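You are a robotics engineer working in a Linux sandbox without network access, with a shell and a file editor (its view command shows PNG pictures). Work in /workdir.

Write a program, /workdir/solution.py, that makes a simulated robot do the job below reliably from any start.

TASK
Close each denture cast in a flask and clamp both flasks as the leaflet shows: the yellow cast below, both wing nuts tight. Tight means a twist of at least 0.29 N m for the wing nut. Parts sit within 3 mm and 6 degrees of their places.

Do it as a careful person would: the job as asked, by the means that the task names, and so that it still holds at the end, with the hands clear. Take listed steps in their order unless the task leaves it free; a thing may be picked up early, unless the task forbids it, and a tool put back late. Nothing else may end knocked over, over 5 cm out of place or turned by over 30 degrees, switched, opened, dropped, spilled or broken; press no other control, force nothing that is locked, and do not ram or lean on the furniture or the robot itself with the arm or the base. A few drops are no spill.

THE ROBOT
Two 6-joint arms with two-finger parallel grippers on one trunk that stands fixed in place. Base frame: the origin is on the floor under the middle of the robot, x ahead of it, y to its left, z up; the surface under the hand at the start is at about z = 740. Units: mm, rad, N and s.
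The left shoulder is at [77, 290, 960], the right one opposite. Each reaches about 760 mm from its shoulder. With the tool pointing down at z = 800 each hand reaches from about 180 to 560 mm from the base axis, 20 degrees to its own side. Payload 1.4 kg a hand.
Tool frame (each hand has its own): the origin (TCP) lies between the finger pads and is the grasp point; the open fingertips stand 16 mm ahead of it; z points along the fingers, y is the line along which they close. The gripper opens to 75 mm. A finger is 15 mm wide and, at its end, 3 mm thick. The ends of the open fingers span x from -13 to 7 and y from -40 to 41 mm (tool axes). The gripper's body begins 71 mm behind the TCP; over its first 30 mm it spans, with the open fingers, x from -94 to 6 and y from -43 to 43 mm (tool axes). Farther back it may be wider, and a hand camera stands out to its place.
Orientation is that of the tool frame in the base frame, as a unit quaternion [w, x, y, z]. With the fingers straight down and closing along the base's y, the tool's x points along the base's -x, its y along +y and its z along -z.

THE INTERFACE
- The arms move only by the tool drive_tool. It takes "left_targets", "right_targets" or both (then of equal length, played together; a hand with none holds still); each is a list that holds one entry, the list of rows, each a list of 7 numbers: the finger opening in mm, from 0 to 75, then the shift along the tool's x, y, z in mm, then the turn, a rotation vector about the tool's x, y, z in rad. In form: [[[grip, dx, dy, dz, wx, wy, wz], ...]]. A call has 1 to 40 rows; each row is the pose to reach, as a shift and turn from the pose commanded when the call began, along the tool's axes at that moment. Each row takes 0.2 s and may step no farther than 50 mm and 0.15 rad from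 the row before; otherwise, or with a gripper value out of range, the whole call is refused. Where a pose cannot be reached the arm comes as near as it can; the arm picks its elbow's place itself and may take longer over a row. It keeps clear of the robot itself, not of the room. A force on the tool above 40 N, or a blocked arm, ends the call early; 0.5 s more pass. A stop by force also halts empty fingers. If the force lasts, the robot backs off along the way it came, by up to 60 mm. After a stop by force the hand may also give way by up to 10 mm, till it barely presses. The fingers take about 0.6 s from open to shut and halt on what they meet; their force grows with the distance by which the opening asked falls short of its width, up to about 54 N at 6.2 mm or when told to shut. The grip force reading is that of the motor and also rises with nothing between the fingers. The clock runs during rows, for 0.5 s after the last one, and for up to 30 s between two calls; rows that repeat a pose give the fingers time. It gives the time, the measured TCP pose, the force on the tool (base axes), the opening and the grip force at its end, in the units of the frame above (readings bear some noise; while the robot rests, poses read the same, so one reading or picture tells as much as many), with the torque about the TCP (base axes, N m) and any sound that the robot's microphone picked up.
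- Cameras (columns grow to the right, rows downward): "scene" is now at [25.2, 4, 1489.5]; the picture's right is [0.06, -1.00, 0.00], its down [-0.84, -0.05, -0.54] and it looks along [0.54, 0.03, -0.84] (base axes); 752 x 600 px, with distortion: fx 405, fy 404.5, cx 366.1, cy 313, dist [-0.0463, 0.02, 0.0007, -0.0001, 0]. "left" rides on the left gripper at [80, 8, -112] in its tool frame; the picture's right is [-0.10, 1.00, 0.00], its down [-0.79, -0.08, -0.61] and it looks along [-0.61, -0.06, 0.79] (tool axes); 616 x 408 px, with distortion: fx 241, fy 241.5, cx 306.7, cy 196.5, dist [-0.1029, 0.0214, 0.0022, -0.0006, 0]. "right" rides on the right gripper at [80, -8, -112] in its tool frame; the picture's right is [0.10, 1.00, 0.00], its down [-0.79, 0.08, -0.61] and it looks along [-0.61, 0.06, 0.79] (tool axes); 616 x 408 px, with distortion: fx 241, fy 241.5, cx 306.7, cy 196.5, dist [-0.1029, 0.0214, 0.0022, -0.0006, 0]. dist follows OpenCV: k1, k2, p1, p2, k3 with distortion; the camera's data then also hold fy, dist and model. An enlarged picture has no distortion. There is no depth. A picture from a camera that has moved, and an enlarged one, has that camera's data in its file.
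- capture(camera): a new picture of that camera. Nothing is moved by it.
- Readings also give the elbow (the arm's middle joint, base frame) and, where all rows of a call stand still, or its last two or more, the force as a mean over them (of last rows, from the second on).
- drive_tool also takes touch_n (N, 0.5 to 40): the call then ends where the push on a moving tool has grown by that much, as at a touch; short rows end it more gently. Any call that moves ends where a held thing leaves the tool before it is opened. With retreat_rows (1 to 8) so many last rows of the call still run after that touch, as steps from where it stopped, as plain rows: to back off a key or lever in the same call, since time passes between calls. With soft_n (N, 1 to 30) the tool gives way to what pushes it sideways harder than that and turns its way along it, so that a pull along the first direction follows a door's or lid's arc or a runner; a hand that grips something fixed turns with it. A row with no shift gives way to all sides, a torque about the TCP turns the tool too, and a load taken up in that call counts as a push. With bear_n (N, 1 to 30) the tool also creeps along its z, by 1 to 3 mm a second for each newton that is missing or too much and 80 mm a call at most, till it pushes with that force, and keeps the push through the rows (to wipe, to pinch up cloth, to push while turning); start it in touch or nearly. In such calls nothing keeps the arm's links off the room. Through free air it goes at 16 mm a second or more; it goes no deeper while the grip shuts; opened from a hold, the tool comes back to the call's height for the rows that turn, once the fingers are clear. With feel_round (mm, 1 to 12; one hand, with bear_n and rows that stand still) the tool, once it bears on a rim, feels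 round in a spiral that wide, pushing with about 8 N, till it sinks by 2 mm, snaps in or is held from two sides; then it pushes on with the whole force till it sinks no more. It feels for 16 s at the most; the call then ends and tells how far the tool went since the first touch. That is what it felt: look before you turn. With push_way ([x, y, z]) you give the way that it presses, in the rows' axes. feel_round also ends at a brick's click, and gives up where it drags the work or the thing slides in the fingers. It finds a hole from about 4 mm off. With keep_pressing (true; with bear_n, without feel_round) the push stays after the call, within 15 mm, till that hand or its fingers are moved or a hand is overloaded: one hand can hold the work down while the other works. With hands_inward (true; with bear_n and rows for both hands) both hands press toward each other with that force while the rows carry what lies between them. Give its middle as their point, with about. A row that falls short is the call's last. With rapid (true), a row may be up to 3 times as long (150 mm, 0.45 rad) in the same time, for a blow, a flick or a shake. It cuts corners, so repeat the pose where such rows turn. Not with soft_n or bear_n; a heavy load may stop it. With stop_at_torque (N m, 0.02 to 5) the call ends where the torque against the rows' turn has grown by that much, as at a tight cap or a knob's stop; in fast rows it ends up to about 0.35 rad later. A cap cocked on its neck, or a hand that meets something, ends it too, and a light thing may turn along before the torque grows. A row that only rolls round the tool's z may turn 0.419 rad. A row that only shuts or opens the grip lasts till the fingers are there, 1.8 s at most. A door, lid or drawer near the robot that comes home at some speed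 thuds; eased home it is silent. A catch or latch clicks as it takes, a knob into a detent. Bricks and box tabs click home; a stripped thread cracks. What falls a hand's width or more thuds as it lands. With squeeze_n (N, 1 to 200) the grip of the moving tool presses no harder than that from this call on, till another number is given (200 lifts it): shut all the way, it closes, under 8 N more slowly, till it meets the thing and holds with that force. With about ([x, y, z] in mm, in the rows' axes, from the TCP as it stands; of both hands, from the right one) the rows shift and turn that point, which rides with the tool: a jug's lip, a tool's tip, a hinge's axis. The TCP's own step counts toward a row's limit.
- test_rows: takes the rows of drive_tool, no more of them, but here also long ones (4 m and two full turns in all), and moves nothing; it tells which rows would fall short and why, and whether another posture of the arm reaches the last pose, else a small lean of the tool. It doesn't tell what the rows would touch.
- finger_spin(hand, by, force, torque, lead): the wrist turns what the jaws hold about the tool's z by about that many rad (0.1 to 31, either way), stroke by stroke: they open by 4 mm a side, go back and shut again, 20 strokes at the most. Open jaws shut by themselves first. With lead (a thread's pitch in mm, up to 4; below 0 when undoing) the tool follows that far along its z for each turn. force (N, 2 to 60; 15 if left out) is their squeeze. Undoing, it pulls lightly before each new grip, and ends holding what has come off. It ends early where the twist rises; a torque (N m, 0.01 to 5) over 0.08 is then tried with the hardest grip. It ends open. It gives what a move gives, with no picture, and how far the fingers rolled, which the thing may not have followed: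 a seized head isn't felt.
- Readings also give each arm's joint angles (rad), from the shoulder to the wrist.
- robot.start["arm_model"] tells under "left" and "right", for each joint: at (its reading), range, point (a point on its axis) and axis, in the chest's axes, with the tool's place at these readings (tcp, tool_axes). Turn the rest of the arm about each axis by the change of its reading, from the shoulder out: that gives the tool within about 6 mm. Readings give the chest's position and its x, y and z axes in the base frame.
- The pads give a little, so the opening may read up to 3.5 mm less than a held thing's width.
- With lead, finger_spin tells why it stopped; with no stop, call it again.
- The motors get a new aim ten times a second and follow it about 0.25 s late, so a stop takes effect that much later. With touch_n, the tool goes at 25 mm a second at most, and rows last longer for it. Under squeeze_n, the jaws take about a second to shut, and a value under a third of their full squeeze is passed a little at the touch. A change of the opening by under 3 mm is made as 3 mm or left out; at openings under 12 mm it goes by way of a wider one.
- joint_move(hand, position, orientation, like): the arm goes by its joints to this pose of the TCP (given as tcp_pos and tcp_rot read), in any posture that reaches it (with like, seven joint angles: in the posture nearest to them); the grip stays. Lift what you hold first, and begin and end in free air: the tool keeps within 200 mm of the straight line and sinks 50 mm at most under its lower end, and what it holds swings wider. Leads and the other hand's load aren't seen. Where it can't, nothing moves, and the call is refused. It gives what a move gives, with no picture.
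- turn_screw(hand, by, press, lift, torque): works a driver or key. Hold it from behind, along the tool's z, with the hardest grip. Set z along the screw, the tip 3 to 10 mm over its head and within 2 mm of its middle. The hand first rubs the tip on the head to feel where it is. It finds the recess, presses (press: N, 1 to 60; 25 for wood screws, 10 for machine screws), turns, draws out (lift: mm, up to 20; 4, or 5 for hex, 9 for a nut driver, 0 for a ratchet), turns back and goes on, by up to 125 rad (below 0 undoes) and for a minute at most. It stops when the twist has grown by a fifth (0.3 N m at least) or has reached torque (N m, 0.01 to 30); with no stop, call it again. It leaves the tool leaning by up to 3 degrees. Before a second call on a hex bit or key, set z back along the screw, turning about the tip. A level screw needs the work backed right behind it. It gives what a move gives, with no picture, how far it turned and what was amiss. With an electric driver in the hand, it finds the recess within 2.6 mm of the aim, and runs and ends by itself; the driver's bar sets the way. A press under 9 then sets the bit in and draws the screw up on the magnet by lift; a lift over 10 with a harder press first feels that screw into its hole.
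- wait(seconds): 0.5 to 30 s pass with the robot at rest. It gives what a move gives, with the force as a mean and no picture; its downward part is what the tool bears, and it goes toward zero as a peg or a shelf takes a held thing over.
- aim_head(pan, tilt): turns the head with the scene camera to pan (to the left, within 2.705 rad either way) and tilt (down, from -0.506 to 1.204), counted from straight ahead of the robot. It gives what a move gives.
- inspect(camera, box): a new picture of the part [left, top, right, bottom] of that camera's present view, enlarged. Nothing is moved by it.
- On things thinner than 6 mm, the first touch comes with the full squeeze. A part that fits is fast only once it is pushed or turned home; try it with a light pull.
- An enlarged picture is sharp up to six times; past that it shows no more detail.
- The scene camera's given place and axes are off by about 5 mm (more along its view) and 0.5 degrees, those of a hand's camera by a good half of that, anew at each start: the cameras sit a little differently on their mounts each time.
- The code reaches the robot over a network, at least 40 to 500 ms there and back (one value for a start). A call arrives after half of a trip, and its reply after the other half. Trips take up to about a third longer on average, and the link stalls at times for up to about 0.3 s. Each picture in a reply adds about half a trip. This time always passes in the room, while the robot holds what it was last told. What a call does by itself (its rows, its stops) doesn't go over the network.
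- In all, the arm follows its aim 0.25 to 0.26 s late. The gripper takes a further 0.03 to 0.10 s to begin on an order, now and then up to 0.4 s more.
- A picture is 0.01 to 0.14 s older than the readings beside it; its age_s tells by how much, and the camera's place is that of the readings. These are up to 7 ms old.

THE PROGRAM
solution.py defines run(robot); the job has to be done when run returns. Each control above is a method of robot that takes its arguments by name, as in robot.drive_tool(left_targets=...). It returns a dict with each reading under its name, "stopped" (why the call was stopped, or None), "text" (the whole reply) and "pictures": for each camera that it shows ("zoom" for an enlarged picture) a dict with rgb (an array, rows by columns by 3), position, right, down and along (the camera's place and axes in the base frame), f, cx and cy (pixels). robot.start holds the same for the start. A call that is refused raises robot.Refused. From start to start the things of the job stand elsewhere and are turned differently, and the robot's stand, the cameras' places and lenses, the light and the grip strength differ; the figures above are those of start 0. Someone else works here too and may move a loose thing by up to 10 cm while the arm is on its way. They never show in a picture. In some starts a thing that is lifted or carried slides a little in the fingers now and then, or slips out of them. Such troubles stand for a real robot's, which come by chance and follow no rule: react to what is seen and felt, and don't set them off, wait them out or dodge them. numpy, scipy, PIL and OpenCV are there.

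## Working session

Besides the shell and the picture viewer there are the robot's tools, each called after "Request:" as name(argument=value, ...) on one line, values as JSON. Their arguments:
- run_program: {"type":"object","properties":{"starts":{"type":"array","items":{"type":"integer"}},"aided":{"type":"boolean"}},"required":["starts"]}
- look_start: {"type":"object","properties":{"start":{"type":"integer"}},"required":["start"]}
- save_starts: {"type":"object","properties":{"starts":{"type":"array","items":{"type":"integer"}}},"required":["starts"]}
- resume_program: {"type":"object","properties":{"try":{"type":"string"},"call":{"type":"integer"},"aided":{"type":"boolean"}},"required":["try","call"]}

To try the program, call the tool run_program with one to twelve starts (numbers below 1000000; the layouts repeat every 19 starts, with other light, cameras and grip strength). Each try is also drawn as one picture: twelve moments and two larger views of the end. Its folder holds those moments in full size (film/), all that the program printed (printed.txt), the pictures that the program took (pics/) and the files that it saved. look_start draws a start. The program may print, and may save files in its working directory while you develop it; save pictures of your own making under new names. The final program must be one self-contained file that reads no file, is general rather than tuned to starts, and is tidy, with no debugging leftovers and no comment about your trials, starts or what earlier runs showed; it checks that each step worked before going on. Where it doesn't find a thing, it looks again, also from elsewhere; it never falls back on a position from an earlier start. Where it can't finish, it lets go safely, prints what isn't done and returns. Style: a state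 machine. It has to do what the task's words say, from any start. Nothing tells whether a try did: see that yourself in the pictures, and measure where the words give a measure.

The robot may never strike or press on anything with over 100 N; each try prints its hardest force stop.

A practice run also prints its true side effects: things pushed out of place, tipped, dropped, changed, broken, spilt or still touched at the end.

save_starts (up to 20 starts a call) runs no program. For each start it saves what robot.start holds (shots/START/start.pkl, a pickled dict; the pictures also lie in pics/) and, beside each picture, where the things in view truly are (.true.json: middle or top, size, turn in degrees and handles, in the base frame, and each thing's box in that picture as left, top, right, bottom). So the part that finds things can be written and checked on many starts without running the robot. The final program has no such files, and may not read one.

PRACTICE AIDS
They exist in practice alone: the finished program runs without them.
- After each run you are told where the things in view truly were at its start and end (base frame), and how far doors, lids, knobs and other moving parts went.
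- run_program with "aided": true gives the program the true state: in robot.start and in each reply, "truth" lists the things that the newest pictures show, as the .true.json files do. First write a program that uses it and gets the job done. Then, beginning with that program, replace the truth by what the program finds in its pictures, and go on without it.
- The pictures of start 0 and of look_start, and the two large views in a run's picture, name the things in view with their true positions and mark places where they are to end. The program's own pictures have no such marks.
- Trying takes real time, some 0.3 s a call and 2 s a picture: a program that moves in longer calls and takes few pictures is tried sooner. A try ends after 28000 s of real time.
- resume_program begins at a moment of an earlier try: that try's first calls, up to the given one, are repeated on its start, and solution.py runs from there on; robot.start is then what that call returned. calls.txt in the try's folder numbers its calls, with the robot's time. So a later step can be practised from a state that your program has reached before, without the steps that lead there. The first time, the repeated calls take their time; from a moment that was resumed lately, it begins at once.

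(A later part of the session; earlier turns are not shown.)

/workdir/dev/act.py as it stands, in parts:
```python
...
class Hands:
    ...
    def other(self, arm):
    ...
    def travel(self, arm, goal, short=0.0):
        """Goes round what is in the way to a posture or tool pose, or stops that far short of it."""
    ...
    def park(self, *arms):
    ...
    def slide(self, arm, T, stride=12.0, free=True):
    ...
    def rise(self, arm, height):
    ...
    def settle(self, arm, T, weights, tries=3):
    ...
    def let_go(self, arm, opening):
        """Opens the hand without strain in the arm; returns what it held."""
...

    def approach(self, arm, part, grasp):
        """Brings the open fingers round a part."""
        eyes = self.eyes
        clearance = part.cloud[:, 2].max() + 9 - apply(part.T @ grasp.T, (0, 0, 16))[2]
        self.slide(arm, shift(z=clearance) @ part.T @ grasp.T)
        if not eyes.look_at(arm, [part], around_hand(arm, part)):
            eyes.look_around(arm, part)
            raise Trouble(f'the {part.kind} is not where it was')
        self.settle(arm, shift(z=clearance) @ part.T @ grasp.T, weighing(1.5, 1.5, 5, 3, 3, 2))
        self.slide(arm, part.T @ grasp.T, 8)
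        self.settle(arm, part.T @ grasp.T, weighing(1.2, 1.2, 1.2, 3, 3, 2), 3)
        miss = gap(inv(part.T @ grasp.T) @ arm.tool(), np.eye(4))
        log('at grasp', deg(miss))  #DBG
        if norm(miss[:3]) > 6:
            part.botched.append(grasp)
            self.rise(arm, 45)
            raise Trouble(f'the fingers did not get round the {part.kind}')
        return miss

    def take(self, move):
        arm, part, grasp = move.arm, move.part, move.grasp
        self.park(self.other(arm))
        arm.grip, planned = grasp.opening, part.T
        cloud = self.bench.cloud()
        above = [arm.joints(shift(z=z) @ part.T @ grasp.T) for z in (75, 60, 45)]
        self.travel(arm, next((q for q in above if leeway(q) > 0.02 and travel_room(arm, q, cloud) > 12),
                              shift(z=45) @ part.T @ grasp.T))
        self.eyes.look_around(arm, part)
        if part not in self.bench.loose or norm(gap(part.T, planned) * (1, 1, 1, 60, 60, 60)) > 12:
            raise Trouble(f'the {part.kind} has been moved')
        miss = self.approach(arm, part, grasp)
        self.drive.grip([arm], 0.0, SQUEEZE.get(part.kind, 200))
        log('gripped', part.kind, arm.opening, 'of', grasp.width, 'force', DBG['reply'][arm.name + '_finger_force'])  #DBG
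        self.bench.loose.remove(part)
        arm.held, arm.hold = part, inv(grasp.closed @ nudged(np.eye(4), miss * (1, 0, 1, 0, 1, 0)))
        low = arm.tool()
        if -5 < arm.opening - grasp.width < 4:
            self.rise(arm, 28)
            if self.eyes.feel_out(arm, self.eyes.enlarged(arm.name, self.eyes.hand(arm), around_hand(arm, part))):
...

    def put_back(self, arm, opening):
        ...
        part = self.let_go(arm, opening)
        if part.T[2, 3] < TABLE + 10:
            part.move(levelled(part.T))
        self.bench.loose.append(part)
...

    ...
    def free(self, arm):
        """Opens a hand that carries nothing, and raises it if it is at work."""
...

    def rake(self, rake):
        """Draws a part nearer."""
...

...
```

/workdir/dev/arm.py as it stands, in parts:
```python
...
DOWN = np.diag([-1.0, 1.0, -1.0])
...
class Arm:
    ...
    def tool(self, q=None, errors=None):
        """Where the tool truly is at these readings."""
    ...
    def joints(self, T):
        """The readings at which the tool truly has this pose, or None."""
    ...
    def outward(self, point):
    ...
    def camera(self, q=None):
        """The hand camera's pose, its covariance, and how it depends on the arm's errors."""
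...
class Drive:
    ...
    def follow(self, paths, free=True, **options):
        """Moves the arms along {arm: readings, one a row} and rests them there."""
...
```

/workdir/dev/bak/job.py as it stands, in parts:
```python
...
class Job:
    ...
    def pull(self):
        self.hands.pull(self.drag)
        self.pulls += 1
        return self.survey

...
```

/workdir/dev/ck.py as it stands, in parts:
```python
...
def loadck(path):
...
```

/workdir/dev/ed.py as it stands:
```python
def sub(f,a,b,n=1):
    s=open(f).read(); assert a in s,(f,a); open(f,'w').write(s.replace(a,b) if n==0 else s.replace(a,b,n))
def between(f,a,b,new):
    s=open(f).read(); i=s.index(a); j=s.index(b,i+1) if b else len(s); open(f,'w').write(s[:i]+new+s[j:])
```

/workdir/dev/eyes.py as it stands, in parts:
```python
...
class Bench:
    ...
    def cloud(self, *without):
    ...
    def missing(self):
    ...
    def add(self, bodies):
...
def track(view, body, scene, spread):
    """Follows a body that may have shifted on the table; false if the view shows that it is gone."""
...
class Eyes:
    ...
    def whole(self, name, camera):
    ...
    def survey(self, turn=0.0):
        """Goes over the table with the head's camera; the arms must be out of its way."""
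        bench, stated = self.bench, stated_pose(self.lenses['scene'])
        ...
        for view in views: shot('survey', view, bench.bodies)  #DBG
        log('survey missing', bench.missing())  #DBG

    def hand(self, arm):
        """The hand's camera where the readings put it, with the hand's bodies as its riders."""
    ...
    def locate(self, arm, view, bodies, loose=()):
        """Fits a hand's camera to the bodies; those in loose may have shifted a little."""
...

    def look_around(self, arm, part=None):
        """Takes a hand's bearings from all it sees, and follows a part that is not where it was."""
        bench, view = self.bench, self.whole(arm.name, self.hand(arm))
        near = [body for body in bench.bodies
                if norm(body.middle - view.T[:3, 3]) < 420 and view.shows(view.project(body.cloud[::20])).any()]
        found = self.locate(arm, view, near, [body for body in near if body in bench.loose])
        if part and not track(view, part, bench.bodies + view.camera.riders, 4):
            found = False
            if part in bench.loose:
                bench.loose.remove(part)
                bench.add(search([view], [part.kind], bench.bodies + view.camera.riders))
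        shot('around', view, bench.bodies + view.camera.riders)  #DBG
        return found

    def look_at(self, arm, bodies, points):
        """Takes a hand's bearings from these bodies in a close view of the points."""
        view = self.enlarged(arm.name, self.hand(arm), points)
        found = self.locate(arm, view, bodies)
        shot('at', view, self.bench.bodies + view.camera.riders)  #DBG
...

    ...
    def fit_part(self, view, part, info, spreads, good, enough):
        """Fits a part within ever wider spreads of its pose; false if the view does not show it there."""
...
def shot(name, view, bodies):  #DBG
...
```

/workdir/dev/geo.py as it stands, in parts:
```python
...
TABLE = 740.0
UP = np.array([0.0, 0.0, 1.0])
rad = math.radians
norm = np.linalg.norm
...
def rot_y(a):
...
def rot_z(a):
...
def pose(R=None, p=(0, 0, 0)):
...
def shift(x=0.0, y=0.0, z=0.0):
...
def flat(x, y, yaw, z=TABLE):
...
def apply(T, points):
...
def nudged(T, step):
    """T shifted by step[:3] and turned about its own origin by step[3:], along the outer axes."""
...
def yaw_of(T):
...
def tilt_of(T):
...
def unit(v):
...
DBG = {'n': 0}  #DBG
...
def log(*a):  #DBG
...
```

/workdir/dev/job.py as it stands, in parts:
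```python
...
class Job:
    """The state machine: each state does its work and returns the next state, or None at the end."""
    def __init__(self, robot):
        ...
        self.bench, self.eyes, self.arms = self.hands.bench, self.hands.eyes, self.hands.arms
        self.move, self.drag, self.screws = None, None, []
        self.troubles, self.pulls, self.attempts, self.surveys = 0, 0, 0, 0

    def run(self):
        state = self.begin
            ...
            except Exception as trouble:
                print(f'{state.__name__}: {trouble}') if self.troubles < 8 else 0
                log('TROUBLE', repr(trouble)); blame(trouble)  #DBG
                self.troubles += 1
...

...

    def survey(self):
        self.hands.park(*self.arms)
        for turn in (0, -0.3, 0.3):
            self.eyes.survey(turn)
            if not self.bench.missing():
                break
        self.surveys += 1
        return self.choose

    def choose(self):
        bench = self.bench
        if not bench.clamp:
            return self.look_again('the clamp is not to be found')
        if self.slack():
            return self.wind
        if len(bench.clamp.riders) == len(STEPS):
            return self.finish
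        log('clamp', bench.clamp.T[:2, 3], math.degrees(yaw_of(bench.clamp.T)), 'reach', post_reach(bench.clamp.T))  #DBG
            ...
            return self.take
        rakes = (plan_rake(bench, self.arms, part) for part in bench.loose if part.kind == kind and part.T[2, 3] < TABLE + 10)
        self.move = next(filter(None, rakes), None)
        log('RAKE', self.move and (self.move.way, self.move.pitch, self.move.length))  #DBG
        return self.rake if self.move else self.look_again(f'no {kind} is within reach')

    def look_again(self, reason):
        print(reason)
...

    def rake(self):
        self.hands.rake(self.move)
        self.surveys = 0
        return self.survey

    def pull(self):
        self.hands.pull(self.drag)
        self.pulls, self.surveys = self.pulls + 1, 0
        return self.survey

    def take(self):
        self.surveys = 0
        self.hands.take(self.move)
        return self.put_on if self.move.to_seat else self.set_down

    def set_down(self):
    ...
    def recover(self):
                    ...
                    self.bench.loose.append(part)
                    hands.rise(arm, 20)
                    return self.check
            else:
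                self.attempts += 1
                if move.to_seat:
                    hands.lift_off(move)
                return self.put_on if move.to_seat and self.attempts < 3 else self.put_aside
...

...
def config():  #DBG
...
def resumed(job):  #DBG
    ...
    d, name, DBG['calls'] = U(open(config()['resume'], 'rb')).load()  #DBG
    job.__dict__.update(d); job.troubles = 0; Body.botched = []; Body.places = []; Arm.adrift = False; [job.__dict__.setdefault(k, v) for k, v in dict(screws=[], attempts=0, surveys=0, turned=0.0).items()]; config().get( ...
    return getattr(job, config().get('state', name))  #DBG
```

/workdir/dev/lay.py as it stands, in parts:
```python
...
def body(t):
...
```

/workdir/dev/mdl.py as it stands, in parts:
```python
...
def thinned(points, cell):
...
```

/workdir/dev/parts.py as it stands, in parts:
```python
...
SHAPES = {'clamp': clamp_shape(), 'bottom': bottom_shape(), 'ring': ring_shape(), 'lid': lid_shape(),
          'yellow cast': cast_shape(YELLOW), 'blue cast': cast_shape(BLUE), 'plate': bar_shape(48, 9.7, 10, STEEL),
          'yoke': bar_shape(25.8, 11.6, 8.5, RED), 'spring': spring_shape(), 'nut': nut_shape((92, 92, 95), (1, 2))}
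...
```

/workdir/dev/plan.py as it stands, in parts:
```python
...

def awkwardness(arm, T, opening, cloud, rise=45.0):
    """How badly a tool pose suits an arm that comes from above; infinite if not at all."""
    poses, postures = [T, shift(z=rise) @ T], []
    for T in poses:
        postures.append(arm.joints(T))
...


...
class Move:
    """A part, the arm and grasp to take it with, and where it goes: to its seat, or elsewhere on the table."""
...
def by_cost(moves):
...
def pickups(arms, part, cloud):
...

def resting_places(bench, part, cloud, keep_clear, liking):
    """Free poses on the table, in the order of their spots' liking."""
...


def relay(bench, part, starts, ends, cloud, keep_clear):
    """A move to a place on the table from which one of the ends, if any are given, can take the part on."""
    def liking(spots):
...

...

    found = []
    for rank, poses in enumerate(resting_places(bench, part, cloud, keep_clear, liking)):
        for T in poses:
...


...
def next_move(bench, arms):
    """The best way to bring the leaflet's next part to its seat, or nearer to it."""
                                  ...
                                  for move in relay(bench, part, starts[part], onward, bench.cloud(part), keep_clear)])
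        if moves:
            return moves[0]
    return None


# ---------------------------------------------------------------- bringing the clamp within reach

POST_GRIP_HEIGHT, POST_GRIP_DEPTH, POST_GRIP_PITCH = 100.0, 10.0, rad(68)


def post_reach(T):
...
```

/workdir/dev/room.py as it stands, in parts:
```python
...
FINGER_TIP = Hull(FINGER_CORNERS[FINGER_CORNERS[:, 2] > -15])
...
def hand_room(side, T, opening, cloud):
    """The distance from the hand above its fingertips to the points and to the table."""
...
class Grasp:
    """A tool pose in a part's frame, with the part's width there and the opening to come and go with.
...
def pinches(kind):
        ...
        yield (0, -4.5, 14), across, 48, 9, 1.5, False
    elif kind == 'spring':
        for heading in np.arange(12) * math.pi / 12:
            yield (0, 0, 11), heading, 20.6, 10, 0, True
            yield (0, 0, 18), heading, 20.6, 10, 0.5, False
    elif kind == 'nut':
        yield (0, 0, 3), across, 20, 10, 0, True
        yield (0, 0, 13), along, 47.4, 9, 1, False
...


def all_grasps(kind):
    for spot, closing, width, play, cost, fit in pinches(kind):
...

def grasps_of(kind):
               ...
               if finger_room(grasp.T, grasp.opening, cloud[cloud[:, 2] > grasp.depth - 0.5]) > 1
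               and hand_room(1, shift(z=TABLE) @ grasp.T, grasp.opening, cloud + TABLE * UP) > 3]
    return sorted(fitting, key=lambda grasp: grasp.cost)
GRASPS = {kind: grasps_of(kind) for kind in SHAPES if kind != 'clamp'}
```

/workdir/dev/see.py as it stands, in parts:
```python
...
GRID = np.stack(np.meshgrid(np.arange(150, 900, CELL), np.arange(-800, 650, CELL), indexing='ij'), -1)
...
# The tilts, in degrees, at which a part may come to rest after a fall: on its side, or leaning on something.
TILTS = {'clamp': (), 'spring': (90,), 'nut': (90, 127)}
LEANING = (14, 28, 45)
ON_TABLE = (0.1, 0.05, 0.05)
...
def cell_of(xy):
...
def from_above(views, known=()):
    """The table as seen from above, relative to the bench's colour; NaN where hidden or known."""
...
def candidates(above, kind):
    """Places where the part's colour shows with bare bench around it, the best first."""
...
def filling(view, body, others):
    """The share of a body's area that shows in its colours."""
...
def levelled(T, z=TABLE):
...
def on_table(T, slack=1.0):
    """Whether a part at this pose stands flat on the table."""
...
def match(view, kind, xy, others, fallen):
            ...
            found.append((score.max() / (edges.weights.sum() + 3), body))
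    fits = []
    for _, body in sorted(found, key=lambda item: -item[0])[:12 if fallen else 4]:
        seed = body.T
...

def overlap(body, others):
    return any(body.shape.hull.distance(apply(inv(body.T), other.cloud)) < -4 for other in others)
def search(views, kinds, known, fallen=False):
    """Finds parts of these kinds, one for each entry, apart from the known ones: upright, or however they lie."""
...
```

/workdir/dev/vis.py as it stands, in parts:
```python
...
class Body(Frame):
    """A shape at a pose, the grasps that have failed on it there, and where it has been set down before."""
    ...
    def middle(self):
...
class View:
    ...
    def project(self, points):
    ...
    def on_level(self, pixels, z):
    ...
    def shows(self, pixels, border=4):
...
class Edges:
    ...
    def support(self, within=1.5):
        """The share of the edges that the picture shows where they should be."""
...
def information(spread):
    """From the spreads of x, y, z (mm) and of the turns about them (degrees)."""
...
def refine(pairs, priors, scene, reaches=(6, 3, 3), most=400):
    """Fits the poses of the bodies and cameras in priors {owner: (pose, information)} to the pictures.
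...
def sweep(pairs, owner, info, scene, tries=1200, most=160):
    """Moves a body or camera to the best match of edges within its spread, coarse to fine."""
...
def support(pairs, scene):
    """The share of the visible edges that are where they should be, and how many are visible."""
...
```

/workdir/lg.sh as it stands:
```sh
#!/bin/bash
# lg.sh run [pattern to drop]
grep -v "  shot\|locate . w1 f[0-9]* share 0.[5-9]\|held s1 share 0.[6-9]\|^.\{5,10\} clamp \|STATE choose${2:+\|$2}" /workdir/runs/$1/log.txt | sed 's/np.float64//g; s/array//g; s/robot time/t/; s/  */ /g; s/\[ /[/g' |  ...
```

```bash
cd /workdir/dev; python3 - <<'P'
from ed import *
# eyes
sub('eyes.py','''        """Goes over the table with the head's camera; the arms must be out of its way."""''',
'''        """Goes over the table with the head's camera; returns the spots where the colour of a missing part shows."""''')
sub('eyes.py',"""        log('survey missing', bench.missing())  #DBG
""","""        log('survey missing', bench.missing())  #DBG
        return [xy for kind in dict.fromkeys(bench.missing()) for xy in candidates(from_above(views, bench.bodies), kind)[:2]]
""")
between('eyes.py',"    def look_around(","    def look_at(",'''    def look_around(self, arm, part=None):
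        """Takes a hand's bearings from all it sees, follows a part that is not where it was, and looks for lost ones."""
        bench, view = self.bench, self.whole(arm.name, self.hand(arm))
        near = [body for body in bench.bodies
                if norm(body.middle - view.T[:3, 3]) < 420 and view.shows(view.project(body.cloud[::20])).any()]
        found = self.locate(arm, view, near, [body for body in near if body in bench.loose])
        if part and not (track(view, part, bench.bodies + view.camera.riders, 4) if on_table(part.T)
                         else self.fit_part(view, part, information(np.ones(6)), (2, 5, 8), 0.55, 0.42)):
            found = False
            if part in bench.loose:
                bench.loose.remove(part)
        if bench.missing() and not any(rider.kind in SHAPES for rider in view.camera.riders):
            bench.add(search([view], bench.missing(), bench.bodies + view.camera.riders, fallen=True))
            log('sought', [(round(s, 2), b.kind, b.middle, round(math.degrees(tilt_of(b.T)))) for s, b in search.fits if b], 'missing', bench.missing())  #DBG
        shot('around', view, bench.bodies + view.camera.riders)  #DBG
        return found

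''')
# plan
sub('plan.py','''def awkwardness(arm, T, opening, cloud, rise=45.0):
    """How badly a tool pose suits an arm that comes from above; infinite if not at all."""
    poses, postures = [T, shift(z=rise) @ T], []
''','''def raised(T, height):
    """A tool pose moved up along the faces of its pads."""
    return shift(*height * unit(UP - T[2, 1] * T[:3, 1])) @ T


def awkwardness(arm, T, opening, cloud, rise=45.0):
    """How badly a tool pose suits an arm that comes from above; infinite if not at all."""
    poses, postures = [T, raised(T, rise)], []
    if abs(T[2, 1]) > 0.8 or (FINGER_TIP.corners * (1, 0, 1) @ T[2, :3]).min() + T[2, 3] - abs(T[2, 1]) * opening / 2 < TABLE:
        return np.inf
''')
sub('plan.py','''# ---------------------------------------------------------------- bringing the clamp within reach
''','''def vantage(arms, spot, cloud):
    """The best move of an empty hand to where its camera shows a spot on the table, or None."""
    moves = []
    for arm, pitch, distance in itertools.product(arms, np.radians([0, 20, 40]), (130, 190, 260)):
        out = arm.outward(np.r_[spot, TABLE])
        T = pose(rot_z(math.atan2(out[1], out[0])) @ rot_y(-pitch) @ DOWN, (*spot, TABLE)) @ shift(x=-30, z=-distance)
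        moves.append(Move(awkwardness(arm, T, 75, cloud, 0) + distance / 100, None, arm, None, T))
    return next(iter(by_cost(moves)), None)


# ---------------------------------------------------------------- bringing the clamp within reach
''')
# act
sub('act.py',"self.slide(arm, shift(z=clearance) @ part.T @ grasp.T)","self.slide(arm, raised(part.T @ grasp.T, clearance))")
sub('act.py',"self.settle(arm, shift(z=clearance) @ part.T @ grasp.T,","self.settle(arm, raised(part.T @ grasp.T, clearance),")
sub('act.py',"above = [arm.joints(shift(z=z) @ part.T @ grasp.T) for z in (75, 60, 45)]","above = [arm.joints(raised(part.T @ grasp.T, z)) for z in (75, 60, 45)]")
sub('act.py',"                              shift(z=45) @ part.T @ grasp.T))","                              raised(part.T @ grasp.T, 45)))")
sub('act.py',"        if part.T[2, 3] < TABLE + 10:\n            part.move(levelled(part.T))","        if on_table(part.T, 3):\n            part.move(levelled(part.T))")
sub('act.py','''    def approach(self, arm, part, grasp):''','''    def scout(self, spot):
        """Looks for lost parts round a spot on the table with a hand's camera."""
        move = vantage(self.arms, spot, self.bench.cloud())
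        log('SCOUT', spot, move and (move.arm.name, move.goal[:3, 3]))  #DBG
        if move:
            self.park(self.other(move.arm))
            move.arm.grip = 75.0
            self.travel(move.arm, move.goal)
            self.eyes.look_around(move.arm)

    def approach(self, arm, part, grasp):''')
# job
sub('job.py',"        self.move, self.drag, self.screws = None, None, []\n        self.troubles, self.pulls, self.attempts, self.surveys = 0, 0, 0, 0",
"        self.move, self.drag, self.screws, self.spots = None, None, [], []\n        self.troubles, self.pulls, self.attempts, self.looks = 0, 0, 0, 0")
sub('job.py',"                print(f'{state.__name__}: {trouble}') if self.troubles < 8 else 0\n","                print(f'{state.__name__}: {trouble}')\n")
between('job.py',"    def survey(self):","    def choose(",'''    def survey(self):
        self.hands.park(*self.arms)
        for turn in (0, -0.3, 0.3):
            self.spots = self.eyes.survey(turn)
            if not self.bench.missing():
                return self.choose
        if self.bench.clamp:
            self.spots += [self.bench.clamp.T[:2, 3] + (110, y) for y in (50, -50)]
        return self.scout

    def scout(self):
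        if not (self.spots and self.bench.missing()):
            return self.choose
        self.hands.scout(self.spots.pop(0))
        return self.scout

''')
sub('job.py',"return self.look_again('the clamp is not to be found')","return self.look_again('clamp')")
sub('job.py',"part.kind == kind and part.T[2, 3] < TABLE + 10)","part.kind == kind and on_table(part.T, 3))")
sub('job.py',"self.look_again(f'no {kind} is within reach')","self.look_again(kind)")
between('job.py',"    def look_again(","    def rake(",'''    def look_again(self, kind):
        """Forgets the parts of a kind that can't be taken, and has them looked for anew, from close by if they were known."""
        print(f'no {kind} is within reach')
        self.looks += 1
        if self.looks > 4:
            return self.give_up
        self.hands.park(*self.arms)
        self.spots = [part.middle[:2] for part in self.bench.loose if part.kind == kind]
        self.bench.loose = [part for part in self.bench.loose if part.kind != kind]
        return self.scout if self.spots and self.looks % 2 else self.survey

''')
sub('job.py',"        self.hands.rake(self.move)\n        self.surveys = 0\n","        self.hands.rake(self.move)\n")
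sub('job.py',"self.pulls, self.surveys = self.pulls + 1, 0","self.pulls += 1")
sub('job.py',"        self.surveys = 0\n        self.hands.take(self.move)\n","        self.hands.take(self.move)\n        self.looks = 0\n")
sub('job.py',"""                    hands.rise(arm, 20)
                    return self.check
""","""                    hands.rise(arm, 20)
                    return self.check
                arm.grip = 75.0
                hands.rise(arm, 45)
                self.eyes.look_around(arm)
""")
sub('job.py',"dict(screws=[], attempts=0, surveys=0, turned=0.0)","dict(screws=[], attempts=0, looks=0, spots=[])")
P
./build.sh "cap=1500, resume='/workdir/runs/027_start8/ck117_recover.pkl', until=lambda j,s: s=='choose' and len(j.bench.stack)>1"; sed -n 170,182p /workdir/runs/027_start8/log.txt | cut -c1-170; cat x3.py
```

```text
left_ft_force: [0.5, -0.2, 0.6]
left_wrist_torque: [0.01, 0.02, -0.01]
left_opening: 0.0
left_finger_force: 38.6
left_joint angles: [0.752, 0.374, 0.0, 1.293, 1.428, 1.78, -1.44]
left_elbow: [145.0, 221.0, 1205.8]
right_tcp_pos: [169.8, -547.8, 1019.2]
right_tcp_rot: [0.12, 0.538, 0.831, -0.08]
right_ft_fo
 302 c117 TROUBLE Stopped('stopped in row 23 (left hand): the held thing left the tool; the commanded pose is now the measured one')
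 302 c117 STATE recover robot time 239.7
 303 c119 STATE survey robot time 241.5
 308 c121   f l n30 [ 5.0 -4.6 -6.5 -1.8 -3.8 -9.0] mm [-0.5  1.9  3.0] None [0.2 0.4 0.7]
def experiment(job):
  try:
    h=job.hands;m=job.move;arm=m.arm;drive=h.drive
    log('grasp',m.grasp.T[:3,3],m.grasp.pitch,'q',arm.q*57.3)
    follow=drive.follow
    def pieces(paths,free=True,**o):
        p=paths[arm]
        for k in range(0,len(p),4):
            follow({arm:p[k:k+4]},free,**o)
            h.eyes.feel_out(arm, h.eyes.enlarged(arm.name, h.eyes.hand(arm), around_hand(arm, arm.held)))
            T=arm.tool()@arm.hold
            log('X',k,arm.tool()[:3,3],'tilt',math.degrees(tilt_of(T)),'q',arm.q*57.3,arm.opening,'room',travel_room(arm,arm.q,h.bench.cloud()))
    drive.follow=pieces
    h.travel(arm, shift(z=28) @ m.goal @ inv(arm.hold))
  except Exception as e:
    log('EXC',repr(e))
  raise SystemExit
Job.experiment=experiment
```

Request:
resume_program(try="027_start8", call=117, aided=true)

```text
start 8: the program ran to its end; ended at 373 s after 68 calls; force stops 0; side effects: none; picture: runs/035_start8/film.png
truly, at the start (base frame, mm): flask clamp middle [503.0, -32.0, 838.0], turned -93.0 degrees; flask bottom middle [399.0, 130.0, 753.0], turned -90.0 degrees; yellow denture cast middle [382.0, -403.0, 753.0], turned 140.0 degrees; flask ring middle [405.0, 345.0, 756.0], turned 77.0 degrees; flask lid middle [394.0, -248.0, 745.0], turned -170.0 degrees; flask bottom middle [517.0, 145.0, 753.0], turned 178.0 degrees; blue denture cast middle [596.0, -384.0, 753.0], turned -14.0 degrees; flask ring middle [569.0, 266.0, 756.0], turned 97.0 degrees; flask lid middle [519.0, -254.0, 745.0], turned 85.0 degrees; pressure plate middle [365.0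, -75.0, 745.0], turned -99.0 degrees; red yoke middle [630.0, -233.0, 746.0], turned -105.0 degrees; green spring middle [624.0, -22.0, 755.0], turned 103.0 degrees; green spring middle [330.0, 54.0, 755.0], turned 91.0 degrees; wing nut middle [453.0, 247.0, 751.0], turned 8.0 degrees; wing nut middle [667.0, 310.0, 751.0], turned 73.0 degrees
truly, at the end (base frame, mm): flask clamp middle [367.0, -4.0, 838.0], turned -91.0 degrees; flask bottom middle [366.0, -3.0, 767.0], turned -91.0 degrees; yellow denture cast middle [382.0, -403.0, 753.0], turned 140.0 degrees; flask lid middle [394.0, -248.0, 745.0], turned -170.0 degrees; flask bottom middle [517.0, 145.0, 753.0], turned 178.0 degrees; blue denture cast middle [596.0, -384.0, 753.0], turned -14.0 degrees; flask ring middle [569.0, 266.0, 756.0], turned 97.0 degrees; flask lid middle [519.0, -254.0, 745.0], turned 85.0 degrees; pressure plate middle [482.0, -410.0, 745.0], turned 111.0 degrees; red yoke middle [630.0, -233.0, 746.0], turned -105.0 degrees; green spring middle [624.0, -22.0, 755.0], turned 103.0 degrees; green spring middle [394.0, 219.0, 755.0], turned 121.0 degrees; wing nut middle [453.0, 247.0, 751.0], turned 8.0 degrees; leaflet middle [797.0, -1.0, 873.0], turned -95.0 degrees
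the bottom has slipped out of the hand
take: the bottom has been moved
put_on: stopped in row 7 (left hand): the held thing left the tool; the commanded pose is now the measured one
the bottom has slipped out of the hand
```

```bash
cd /workdir; ./lg.sh 035_start8 '  f ' | head -70; grep "shot" runs/035_start8/log.txt | head -20 | tr '\n' ' '
```

```text
 0 c117 STATE recover t None
 20 c121 sought [((0.58), 'bottom', ([376.9, 113.6, 755.7]), 0), ((0.55), 'bottom', ([377.9, 114.9, 768.8]), 21), ((0.07), 'bottom', ([732.4, -76.6, 753.4]), 0), ((0.05), 'bottom', ([742.7, 
 20 c121 STATE survey t 244.0
 40 c126 survey missing []
 42 c126 MOVE ('bottom', 'left', (3.9), 'p', 0, ([376.0, 113.0]), ([480.0, 430.0]))
 42 c126 STATE take t 267.2
 50 c129 judge s2 share 0.52 seen 352 [-0.6 0.4 -1.4 1.5 -0.3 -1.8]
 50 c129 judge s5 share 0.90 seen 368 [2.8 2.0 -6.8 9.1 -8.5 -0.9]
 50 c129 TROUBLE Trouble('the bottom has been moved')
 50 c129 STATE recover t 276.4
 50 c129 STATE survey t 276.4
 59 c134 survey missing []
 61 c134 MOVE ('bottom', 'left', (3.8), 'p', -10, ([378.0, 114.0]), True)
 61 c134 STATE take t 282.7
 68 c136 judge s2 share 0.86 seen 314 [0.3 -0.1 -0.5 -0.0 -0.5 0.2]
 80 c143 at grasp [0.4 1.5 -1.1 -0.3 0.2 -0.0]
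 82 c144 gripped bottom 8.9 of 7.1 force 52.8
 86 c146 STATE put_on t 303.6
 100 c149 STOPPED stopped in row 7 (left hand): the held thing left the tool; the commanded pose is now the measured one [393.6, 34.8, 846.3] [169.8, -547.7, 1019.2]
 100 c149 TEXT ['stopped in row 7 (left hand): the held thing left the tool; the commanded pose is now the measured one']
 101 c150 TROUBLE Stopped('stopped in row 7 (left hand): the held thing left the tool; the commanded pose is now the measured one')
 101 c150 STATE recover t 312.6
 117 c154 sought [((0.2), 'bottom', ([444.5, 40.0, 751.5]), 0), ((0.57), 'bottom', ([428.0, 40.2, 766.4]), 16), ((0.25), 'bottom', ([761.2, -174.2, 752.7]), 0), ((0.17), 'bottom', ([737.0, -
 117 c154 STATE survey t 316.7
 133 c158 survey missing []
 135 c158 MOVE ('bottom', 'left', (4.1), 'p', 20, ([426.0, 40.0]), True)
 135 c158 STATE take t 334.2
 143 c161 judge s2 share 0.86 seen 312 [-0.1 0.2 0.6 -0.4 0.7 -0.2]
 153 c169 at grasp [-2.4 1.9 -1.7 -0.3 -0.8 0.3]
 154 c170 gripped bottom 7.0 of 7.1 force 52.7
 158 c172 STATE put_on t 358.5
 169 c175 line up [5.3 -4.0 -7.0 -1.1 -1.5 -0.2] step [0.0 16.9 0.0 -23.8 0.0 -4.0]
 172 c177 line up [-0.7 0.3 -6.4 -0.2 -0.3 0.2] step [0.0 15.5 0.0 0.0 0.0 5.0]
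 174 c179 line up [-0.7 0.1 -1.7 -0.3 -0.4 0.0] step [0.0 0.0 0.0 0.0 0.0 0.0]
 177 c180 lowered [0.9 -1.1 0.3 -0.7 -0.8 0.1] [-0.8 0.0 -0.1]
 178 c181 seen [0.7 -1.0 -0.4 -0.6 -0.8 0.1] ('TRUE', 'flask bottom', [366.0, -3.0, 768.0], -91.0, 1, [754.0, 783.0])
 178 c181 STATE leave t 368.9
 182 c184 STATE check t 373.3
 184 c185 judge s1.2 share 0.71 seen 231 [0.1 -0.3 -0.4 -0.9 -0.5 0.0]
 184 c185 SITS bottom [0.5 -0.7 -0.1 0.3 -0.2 0.1] [362.9 -2.7 753.8] ('TRUE', 'flask bottom', [366.0, -3.0, 767.0], -91.0, 0, [754.0, 781.0])
the bottom has slipped out of the hand
take: the bottom has been moved
put_on: stopped in row 7 (left hand): the held thing left the tool; the commanded pose is now the measured one
the bottom has slipped out of the hand
  20 c121   shot 1 around   40 c126   shot 2 survey   40 c126   shot 3 survey   40 c126   shot 4 survey   50 c129   shot 5 fit   50 c129   shot 6 around   59 c134   shot 7 survey   59 c134   shot 8 survey   59 c134   shot 9 survey   68 c136   shot 10 fit   68 c136   shot 11 around   71 c138   shot 12 at   86 c146   shot 13 fit   95 c148   shot 14 around  117 c154   shot 15 around  133 c158   shot 16 survey  133 c158   shot 17 survey  133 c158   shot 18 survey  143 c161   shot 19 fit  143 c161   shot 20 around 
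```

```bash
cd /workdir/dev; python3 - <<'P'
from ed import *
between('see.py',"    fits = []\n    for _, body in sorted(found","def overlap(",'''
    def fit(body):
        pairs, seed = [(view, body)], body.T
        if fallen:
            sweep(pairs, body, information((4, 4, 7, 6, 6, 6)), others)
            refine(pairs, {body: (seed, information([9] * 6))}, others, (4, 3, 2))
        else:
            sweep(pairs, body, information((2, 2, *ON_TABLE, 5)), others, 200)
            refine(pairs, {body: (levelled(body.T), information((5, 5, 3, 0.1, 0.1, 5)))}, others, (3, 2))
        share, seen = support(pairs, others)
        return share * seen / (seen + 3) * math.sqrt(filling(view, body, others)) * (body.cloud[:, 2].min() > TABLE - 9), body

    for count in (12, 4, 2) if fallen else (4,):
        found = [fit(body) for _, body in sorted(found, key=lambda item: -item[0])[:count]]
    if not found:
        return 0, None
    share, body = max(found, key=lambda item: item[0])
    return share, Body(kind, body.T if fallen else flat(*view.on_level(view.project(body.T[:3, 3]), TABLE)[:2], yaw_of(body.T)))


''')
sub('eyes.py',"""        if part and not (track(view, part, bench.bodies + view.camera.riders, 4) if on_table(part.T)
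                         else self.fit_part(view, part, information(np.ones(6)), (2, 5, 8), 0.55, 0.42)):
""","""        if part and not self.follow(view, part):
""")
sub('eyes.py',"    def look_around(",'''    def follow(self, view, part):
        """Fits a part that is about to be taken; false if it is gone."""
        if on_table(part.T, 0.3):
            return track(view, part, self.bench.bodies + view.camera.riders, 4)
        found = self.fit_part(view, part, information(np.ones(6)), (2, 5, 8), 0.6, 0.42)
        if on_table(part.T):
            part.move(levelled(part.T))
        return found

    def look_around(''')
P
cat ck.py; ls /workdir/runs/033_start40/ | grep "_take" | sort -V | tr '\n' ' '; grep MOVE /workdir/runs/033_start40/log.txt | cut -c1-110
```

```text
from job import *
import pickle
def loadck(path):
    class U(pickle.Unpickler):
        def persistent_load(s, p): return None if p[0] == 'robot' else globals()[p[1]] if p[0] == 'class' else SHAPES[p[1]]
    d,name,calls=U(open(path if path[0]=='/' else '/workdir/runs/'+path,'rb')).load();Body.botched=[];Body.places=[];Arm.adrift=False;j=Job.__new__(Job);j.__dict__.update(d);return j
ck8_take.pkl ck26_take.pkl ck44_take.pkl ck81_take.pkl ck109_take.pkl ck123_take.pkl ck167_take.pkl ck195_take.pkl ck221_take.pkl ck246_take.pkl ck264_take.pkl ck288_take.pkl ck315_take.pkl ck334_take.pkl ck357_take.pkl ck380_take.pkl ck406_take.pkl ck434_take.pkl ck457_take.pkl ck497_take.pkl ck655_take.pkl ck675_take.pkl   59 c8 MOVE ('plate', 'right', np.float64(2.5), 'p', 0, array([ 332.0, -104.0]), array([ 330.0, -440.0]))
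 115 c26 MOVE ('bottom', 'left', np.float64(2.1), 'p', 0, array([349.0,  63.0]), array([480.0, 190.0]))
 157 c44 MOVE ('bottom', 'left', np.float64(2.7), 'p', 0, array([495.0,  60.0]), array([480.0, 400.0]))
 252 c81 MOVE ('bottom', 'left', np.float64(1.8), 'p', -10, array([481.0, 400.0]), True)
 344 c109 MOVE ('yellow cast', 'right', np.float64(2.9), 'p', 0, array([ 403.0, -558.0]), True)
 375 c123 MOVE ('yellow cast', 'right', np.float64(3.3), 'p', 0, array([ 335.0, -577.0]), True)
 467 c167 MOVE ('ring', 'left', np.float64(1.8), 'p', 0, array([346.0, 220.0]), True)
 536 c195 MOVE ('lid', 'right', np.float64(0.4), 'p', 0, array([ 502.0, -312.0]), True)
 603 c221 MOVE ('bottom', 'left', np.float64(0.9), 'p', 0, array([481.0, 190.0]), True)
 662 c246 MOVE ('blue cast', 'right', np.float64(5.2), 'p', 0, array([ 424.0, -423.0]), array([ 420.0, -410.0]
 700 c264 MOVE ('blue cast', 'right', np.float64(2.9), 'p', 0, array([ 419.0, -412.0]), True)
 758 c288 MOVE ('ring', 'left', np.float64(1.8), 'p', 0, array([598.0, 191.0]), True)
 819 c315 MOVE ('lid', 'right', np.float64(2.7), 'p', 0, array([ 356.0, -280.0]), array([ 390.0, -290.0]))
 860 c334 MOVE ('lid', 'right', np.float64(0.3), 'p', 0, array([ 391.0, -290.0]), True)
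 925 c357 MOVE ('plate', 'right', np.float64(3.7), 'p', 10, array([ 330.0, -440.0]), True)
1007 c380 MOVE ('spring', 'left', np.float64(1.8), 'p', 0, array([431.0, 329.0]), True)
1090 c406 MOVE ('spring', 'right', np.float64(2.1), 'p', 0, array([ 542.0, -163.0]), True)
1181 c434 MOVE ('yoke', 'right', np.float64(7.1), 'p', -30, array([ 607.0, -104.0]), array([ 480.0, -170.0]))
1230 c457 MOVE ('yoke', 'right', np.float64(1.0), 'p', 10, array([ 483.0, -170.0]), True)
1330 c497 MOVE ('nut', 'left', np.float64(1.3), 'p', 0, array([518.0, 323.0]), True)
1981 c655 MOVE ('nut', 'right', np.float64(5.6), 'p', 44, array([592.0,  55.0]), array([ 480.0, -170.0]))
2024 c675 MOVE ('nut', 'right', np.float64(1.1), 'p', 0, array([ 482.0, -169.0]), True)
```

```bash
cd /workdir/dev; cat > t32.py <<'P'
from ck import *
import sys,time
kind=sys.argv[1]
j=loadck('033_start40/'+('ck406_take.pkl' if kind=='spring' else 'ck675_take.pkl'));b=j.bench
part=[p for p in b.loose if p.kind==kind][0]
rng=np.random.default_rng(int(sys.argv[2]))
for it in range(int(sys.argv[3])):
    while 1:
        xy=rng.uniform((290,-380),(520,380));way=rng.uniform(math.pi/2,1.5*math.pi) if kind=='spring' else rng.uniform(0,6.28)
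        tilt,roll=(90,0) if kind=='spring' else [(90,90+19),(90,90-19),(127,90)][it%3]
        R=rot_z(way)@rot_y(rad(tilt))@rot_z(rad(roll));s=part.shape
        part.move(pose(R,(*xy,TABLE-(s.hull.corners@R[2]).min())))
        if cKDTree(b.cloud(part)[:,:2]).query(part.cloud[:,:2])[0].min()>15: break
    t=time.time();P=pickups(j.arms,part,b.cloud(part));m=next_move(b,j.arms)
    print(xy.round(),round(math.degrees(way)),tilt,'pickups',len(P),sorted({round(math.degrees(p.grasp.pitch)) for p in P}),m and (m.arm.name,round(m.cost,1),round(math.degrees(m.grasp.pitch)),m.goal[:2,3]),round(time.time()-t),flush=True)
P
python3 t32.py spring 0 14 > o1.txt & python3 t32.py nut 0 12 > o2.txt; wait; cat o1.txt o2.txt; python3 - <<'P'
from room import *
for k in ('spring','nut'): print(k,len(GRASPS[k]),sorted({(round(g.depth),round(g.width),round(math.degrees(g.pitch))) for g in GRASPS[k]}))
P
```

```text
[ 437.0 -175.0] 97 90 pickups 0 [] None 1
[294.0 238.0] 254 90 pickups 2 [-38] ('right', np.float64(7.5), -38, array([ 390.0, -170.0])) 1
[430.0 174.0] 188 90 pickups 4 [-38] ('right', np.float64(7.9), -38, array([ 420.0, -170.0])) 1
[505.0 240.0] 90 90 pickups 2 [-38] ('left', np.float64(11.5), -38, array([ 360.0, -200.0])) 4
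[ 487.0 -354.0] 221 90 pickups 7 [-38, 50, 55, 58] ('right', np.float64(8.0), -38, array([ 480.0, -350.0])) 0
[330.0 276.0] 187 90 pickups 0 [] None 0
[319.0 130.0] 206 90 pickups 0 [] None 0
[432.0 -88.0] 269 90 pickups 7 [-38, 50, 55, 58] ('right', np.float64(7.9), 55, array([ 420.0, -170.0])) 1
[516.0 141.0] 207 90 pickups 0 [] None 0
[448.0 -84.0] 114 90 pickups 0 [] None 0
[456.0  19.0] 146 90 pickups 0 [] None 0
[402.0 296.0] 258 90 pickups 7 [-38, 50, 55, 58] ('left', np.float64(7.9), 55, array([ 420.0, -170.0])) 2
[ 427.0 -123.0] 160 90 pickups 0 [] None 0
[ 495.0 -207.0] 202 90 pickups 2 [-38] ('right', np.float64(7.7), -38, array([ 480.0, -200.0])) 1
[ 437.0 -175.0] 15 90 pickups 0 [] None 0
[294.0 238.0] 328 90 pickups 0 [] None 0
[430.0 174.0] 196 127 pickups 0 [] None 0
[505.0 240.0] 1 90 pickups 0 [] None 0
[ 487.0 -354.0] 263 90 pickups 0 [] None 0
[330.0 276.0] 195 127 pickups 0 [] None 0
[319.0 130.0] 233 90 pickups 0 [] None 0
[432.0 -88.0] 359 90 pickups 0 [] None 0
[516.0 141.0] 234 127 pickups 0 [] None 0
[448.0 -84.0] 49 90 pickups 0 [] None 0
[456.0  19.0] 112 90 pickups 0 [] None 0
[402.0 296.0] 336 127 pickups 0 [] None 0
spring 600 [(11, 21, -38), (11, 21, -30), (11, 21, -20), (11, 21, -10), (11, 21, 0), (11, 21, 10), (11, 21, 20), (11, 21, 30), (11, 21, 38), (11, 21, 44), (11, 21, 50), (11, 21, 55), (18, 21, -38), (18, 21, -30), (18, 21, -20), (18, 21, -10), (18, 21, 0), (18, 21, 10), (18, 21, 20), (18, 21, 30), (18, 21, 38), (18, 21, 44), (18, 21, 50), (18, 21, 55), (18, 21, 58)]
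nut 142 [(3, 20, -38), (3, 20, -30), (3, 20, -20), (3, 20, -10), (3, 20, 0), (3, 20, 10), (3, 20, 20), (3, 20, 30), (3, 20, 38), (3, 20, 44), (3, 20, 50), (5, 20, 52), (8, 20, 54), (11, 4, -38), (11, 4, -30), (11, 4, -20), (11, 4, -10), (11, 4, 0), (11, 4, 10), (11, 4, 20), (11, 4, 30), (11, 4, 38), (11, 4, 44), (11, 4, 50), (11, 4, 55), (13, 47, -38), (13, 47, -30), (13, 47, -20), (13, 47, -10), (13, 47, 0), (13, 47, 10), (13, 47, 20), (13, 47, 30), (13, 47, 38), (13, 47, 44), (13, 47, 50), (13, 47, 55)]
```

```bash
cd /workdir/dev; python3 - <<'P'
from ed import *
sub('see.py',"TILTS = {'clamp': (), 'spring': (90,), 'nut': (90, 127)}","TILTS = {'clamp': (), 'spring': (90,)}")
between('plan.py',"def resting_places(","def relay(",'''def resting_places(bench, part, R, cloud, keep_clear, liking):
    """Free poses on the table with the attitude R, in the order of their spots' liking."""
    shape = part.shape
    spots = GRID[::12, ::12][bench.free[::12, ::12] > 35]
    taken = cKDTree(np.vstack([cloud[cloud[:, 2] < TABLE + 100], keep_clear])[:, :2])
    spots = spots[taken.query(spots)[0] > shape.high[1] + 22]
    for T in part.places[-3:]:
        spots = spots[norm(spots - T[:2, 3], axis=1) > 10]
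    rest = pose(R, -(shape.hull.corners @ R[2]).min() * UP)
    rim = thinned(apply(rest, shape.cloud) * (1, 1, 0), 8)
    for spot in spots[np.argsort(liking(spots))][:90]:
        poses = [flat(*spot, turn) for turn in np.arange(0, 2 * math.pi, rad(30))]
        yield [T @ rest for T in poses if taken.query(apply(T, rim)[:, :2])[0].min() > 22
               and bench.free[cell_of(apply(T, rim))].min() > 12]


''')
sub('plan.py',"def relay(bench, part, starts, ends, cloud, keep_clear):","def relay(bench, part, starts, ends, cloud, keep_clear, lying=False):")
sub('plan.py',"""    found = []
    for rank, poses in enumerate(resting_places(bench, part, cloud,""","""    found, R = [], part.T[:3, :3] if lying else rot_z(yaw_of(part.T))
    for rank, poses in enumerate(resting_places(bench, part, R, cloud,""")
sub('plan.py',"""        if moves:
            return moves[0]
    return None
""","""        if moves:
            return moves[0]
    for part in parts:
        if starts[part] and tilt_of(part.T) > rad(70):
            righting = [Move(0, part, arm, grasp) for arm in arms for grasp in GRASPS[kind]
                        if -rad(60) < grasp.pitch < -rad(35) and abs((part.T @ grasp.T)[2, 1]) < 0.14]
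            for move in relay(bench, part, starts[part], righting, bench.cloud(part), keep_clear, lying=True):
                return move
    return None
""")
sub('room.py',"""    if kind == 'nut':
        for heading, askew""","""    if kind == 'spring':
        for heading, (pitch, z) in itertools.product(np.radians(range(0, 360, 15)), SPRING_ON_ITS_SIDE):
            yield Grasp(np.array([0.0, 0, z]), heading, rad(pitch), 20.6, 10, 0, False)
    if kind == 'nut':
        for heading, askew""")
sub('room.py',"def all_grasps(kind):","SPRING_ON_ITS_SIDE = ((-65, -1), (-90, -13), (90, 6), (65, 8))\n\n\ndef all_grasps(kind):")
sub('room.py',"               and hand_room(1, shift(z=TABLE) @ grasp.T, grasp.opening, cloud + TABLE * UP) > 3]","               and (abs(grasp.pitch) > rad(60) or hand_room(1, shift(z=TABLE) @ grasp.T, grasp.opening, cloud + TABLE * UP) > 3)]")
P
python3 - <<'P'
import sys;sys.path.insert(0,'/workdir/dev')
from room import *
seen=set()
for g in GRASPS['spring']:
    k=(round(math.degrees(g.pitch)),g.depth)
    if k not in seen and abs(k[0])>35: seen.add(k);print(k,'tcp',g.T[:3,3],'axis crossing z',apply(g.T,(0,0,10)))
P
python3 t32.py spring 0 14 > o1.txt & python3 t32.py spring 1 14 > o2.txt; wait; cat o1.txt o2.txt
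```

```text
(-38, np.float64(11.0)) tcp [ 0.0 -6.2 27.6] axis crossing z [ 0.0  0.0 19.7]
(38, np.float64(11.0)) tcp [-0.0  6.2 26.5] axis crossing z [ 0.0  0.0 18.6]
(44, np.float64(11.0)) tcp [-0.0  6.9 25.8] axis crossing z [ 0.0  0.0 18.6]
(-38, np.float64(18.0)) tcp [ 0.0 -6.2 34.6] axis crossing z [ 0.0  0.0 26.7]
(38, np.float64(18.0)) tcp [-0.0  6.2 33.5] axis crossing z [ 0.0  0.0 25.6]
(50, np.float64(11.0)) tcp [-0.0  7.7 24.9] axis crossing z [ 0.0  0.0 18.5]
(55, np.float64(11.0)) tcp [-0.0  8.2 24.4] axis crossing z [ 0.0  0.0 18.6]
(44, np.float64(18.0)) tcp [-0.0  6.9 32.8] axis crossing z [ 0.0  0.0 25.6]
(50, np.float64(18.0)) tcp [-0.0  7.7 31.9] axis crossing z [ 0.0  0.0 25.5]
(-65, np.float64(-1.0)) tcp [ 9.1  0.0 19.1] axis crossing z [ 0.0  0.0 14.9]
(65, np.float64(8.0)) tcp [-9.1  0.0 20.0] axis crossing z [ 0.0  0.0 15.7]
(55, np.float64(18.0)) tcp [-0.0  8.2 31.4] axis crossing z [ 0.0  0.0 25.6]
(58, np.float64(18.0)) tcp [-0.0  8.5 31.0] axis crossing z [ 0.0  0.0 25.7]
(-90, np.float64(-13.0)) tcp [10.0  0.0 15.8] axis crossing z [ 0.0  0.0 15.8]
(90, np.float64(6.0)) tcp [-10.0   0.0  13.6] axis crossing z [ 0.0  0.0 13.6]
[ 437.0 -175.0] 97 90 pickups 3 [-90, -65, 90] ('right', np.float64(7.9), -90, array([ 450.0, -170.0])) 6
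[294.0 238.0] 254 90 pickups 6 [-90, -65, -38, 90] ('right', np.float64(7.5), -38, array([ 390.0, -170.0])) 2
[430.0 174.0] 188 90 pickups 6 [-90, -65, -38] ('right', np.float64(7.9), -38, array([ 420.0, -170.0])) 2
[505.0 240.0] 90 90 pickups 6 [-90, -65, -38, 65, 90] ('left', np.float64(11.5), -38, array([ 360.0, -200.0])) 6
[ 487.0 -354.0] 221 90 pickups 9 [-90, -65, -38, 50, 55, 58] ('right', np.float64(8.0), -38, array([ 480.0, -350.0])) 0
[330.0 276.0] 187 90 pickups 2 [-90, -65] ('left', np.float64(7.5), -65, array([390.0, 310.0])) 4
[319.0 130.0] 206 90 pickups 3 [-90, -65, 65] ('right', np.float64(8.3), -65, array([360.0, 160.0])) 9
[432.0 -88.0] 269 90 pickups 9 [-38, 50, 55, 58, 65, 90] ('right', np.float64(7.9), 55, array([ 420.0, -170.0])) 2
[516.0 141.0] 207 90 pickups 2 [-90, -65] ('left', np.float64(8.2), -65, array([480.0, 190.0])) 6
[448.0 -84.0] 114 90 pickups 0 [] None 1
[456.0  19.0] 146 90 pickups 0 [] None 1
[402.0 296.0] 258 90 pickups 11 [-90, -65, -38, 50, 55, 58, 65, 90] ('left', np.float64(7.9), 55, array([ 420.0, -170.0])) 3
[ 427.0 -123.0] 160 90 pickups 0 [] None 0
[ 495.0 -207.0] 202 90 pickups 4 [-90, -65, -38] ('right', np.float64(7.7), -38, array([ 480.0, -200.0])) 1
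[408.0 342.0] 116 90 pickups 11 [-90, -65, -38, 50, 55, 58, 65, 90] ('left', np.float64(7.9), 55, array([ 450.0, -170.0])) 3
[ 508.0 -143.0] 166 90 pickups 2 [-90, -65] ('right', np.float64(8.1), -90, array([ 480.0, -170.0])) 6
[480.0 -69.0] 189 90 pickups 0 [] None 0
[296.0 193.0] 187 90 pickups 1 [-90] ('left', np.float64(7.6), -90, array([360.0, 160.0])) 6
[366.0 219.0] 145 90 pickups 4 [-90, -65, -38] ('left', np.float64(10.0), -38, array([300.0, 160.0])) 4
[ 394.0 -278.0] 163 90 pickups 4 [-90, -65, -38] ('right', np.float64(7.7), -38, array([ 390.0, -290.0])) 1
[ 337.0 -181.0] 225 90 pickups 3 [-65, -38] ('right', np.float64(7.7), -38, array([ 360.0, -200.0])) 1
[511.0 171.0] 187 90 pickups 4 [-90, -65, -38] ('left', np.float64(6.0), -38, array([450.0, 160.0])) 5
[ 354.0 -258.0] 265 90 pickups 11 [-90, -65, -38, 50, 55, 58, 65, 90] ('right', np.float64(7.9), 55, array([ 390.0, -230.0])) 1
[ 409.0 -292.0] 202 90 pickups 4 [-90, -65, -38] ('right', np.float64(7.7), -38, array([ 420.0, -290.0])) 0
[469.0  86.0] 255 90 pickups 4 [-90, -65, 90] ('left', np.float64(7.0), -65, array([450.0, 160.0])) 9
[ 426.0 -182.0] 241 90 pickups 4 [-90, -65, -38] ('right', np.float64(8.0), -38, array([ 420.0, -170.0])) 1
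[324.0 243.0] 213 90 pickups 7 [-90, -65, -38, 65] ('right', np.float64(7.7), -38, array([ 360.0, -170.0])) 3
[ 471.0 -234.0] 234 90 pickups 4 [-90, -65, -38] ('right', np.float64(7.9), -38, array([ 450.0, -230.0])) 1
```

```bash
cd /workdir/dev; cat > x4.py <<'P'
def experiment(job):
    h=job.hands;m=job.move;arm=m.arm
    h.take(m)
    axis=unit(np.cross(arm.outward(arm.tool()[:3,3]),UP)+config().get('side',0)*arm.outward(arm.tool()[:3,3]))
    h.slide(arm,nudged(arm.tool(),np.r_[config().get('off',(0,0,0)),rad(config().get('tip',42))*axis]))
    h.let_go(arm,75);h.rise(arm,45);job.eyes.look_around(arm)
    return job.survey
Job.experiment=experiment
P
./build.sh "cap=1500, resume='/workdir/runs/033_start40/ck406_take.pkl', state='experiment', tip=45, side=0.5, off=(-40,-60,0), until=lambda j,s: s=='choose' and len(j.bench.stack)>11" x4.py
```

```text
(no output)
```

Request:
resume_program(try="033_start40", call=406, aided=true)

```text
start 40: the program ran to its end; ended at 1089 s after 140 calls; force stops 0; side effects: none; picture: runs/036_start40/film.png
truly, at the start (base frame, mm): flask clamp middle [453.0, -104.0, 838.0], turned -90.0 degrees; flask bottom middle [351.0, 64.0, 753.0], turned 15.0 degrees; yellow denture cast middle [406.0, -556.0, 753.0], turned -51.0 degrees; flask ring middle [349.0, 222.0, 756.0], turned 69.0 degrees; flask lid middle [361.0, -277.0, 745.0], turned 130.0 degrees; flask bottom middle [498.0, 63.0, 753.0], turned 86.0 degrees; blue denture cast middle [430.0, -421.0, 753.0], turned 63.0 degrees; flask ring middle [597.0, 195.0, 756.0], turned -93.0 degrees; flask lid middle [505.0, -311.0, 745.0], turned -10.0 degrees; pressure plate middle [334.0, -102.0, 745.0], turned -80.0 degrees; red yoke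 middle [609.0, -101.0, 746.0], turned 82.0 degrees; green spring middle [545.0, -160.0, 755.0], turned 73.0 degrees; green spring middle [431.0, 332.0, 755.0], turned -42.0 degrees; wing nut middle [519.0, 327.0, 751.0], turned 55.0 degrees; wing nut middle [594.0, 59.0, 751.0], turned -152.0 degrees
truly, at the end (base frame, mm): flask clamp middle [346.0, -7.0, 838.0], turned -85.0 degrees; flask bottom middle [343.0, -8.0, 826.0], turned -86.0 degrees; flask ring middle [343.0, -6.0, 792.0], turned -85.0 degrees; flask lid middle [343.0, -8.0, 866.0], turned -85.0 degrees; flask bottom middle [344.0, -6.0, 767.0], turned -85.0 degrees; flask ring middle [343.0, -8.0, 851.0], turned -86.0 degrees; flask lid middle [343.0, -6.0, 807.0], turned -85.0 degrees; pressure plate middle [345.0, -7.0, 877.0], turned -85.0 degrees; red yoke middle [609.0, -101.0, 746.0], turned 82.0 degrees; green spring middle [352.0, -75.0, 897.0], turned 83.0 degrees; green spring middle [340.0, 61.0, 897.0], turned -2.0 degrees; wing nut middle [519.0, 327.0, 751.0], turned 55.0 degrees; wing nut middle [594.0, 59.0, 751.0], turned -152.0 degrees
no spring is within reach
no spring is within reach
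put_on: the spring does not go on
```

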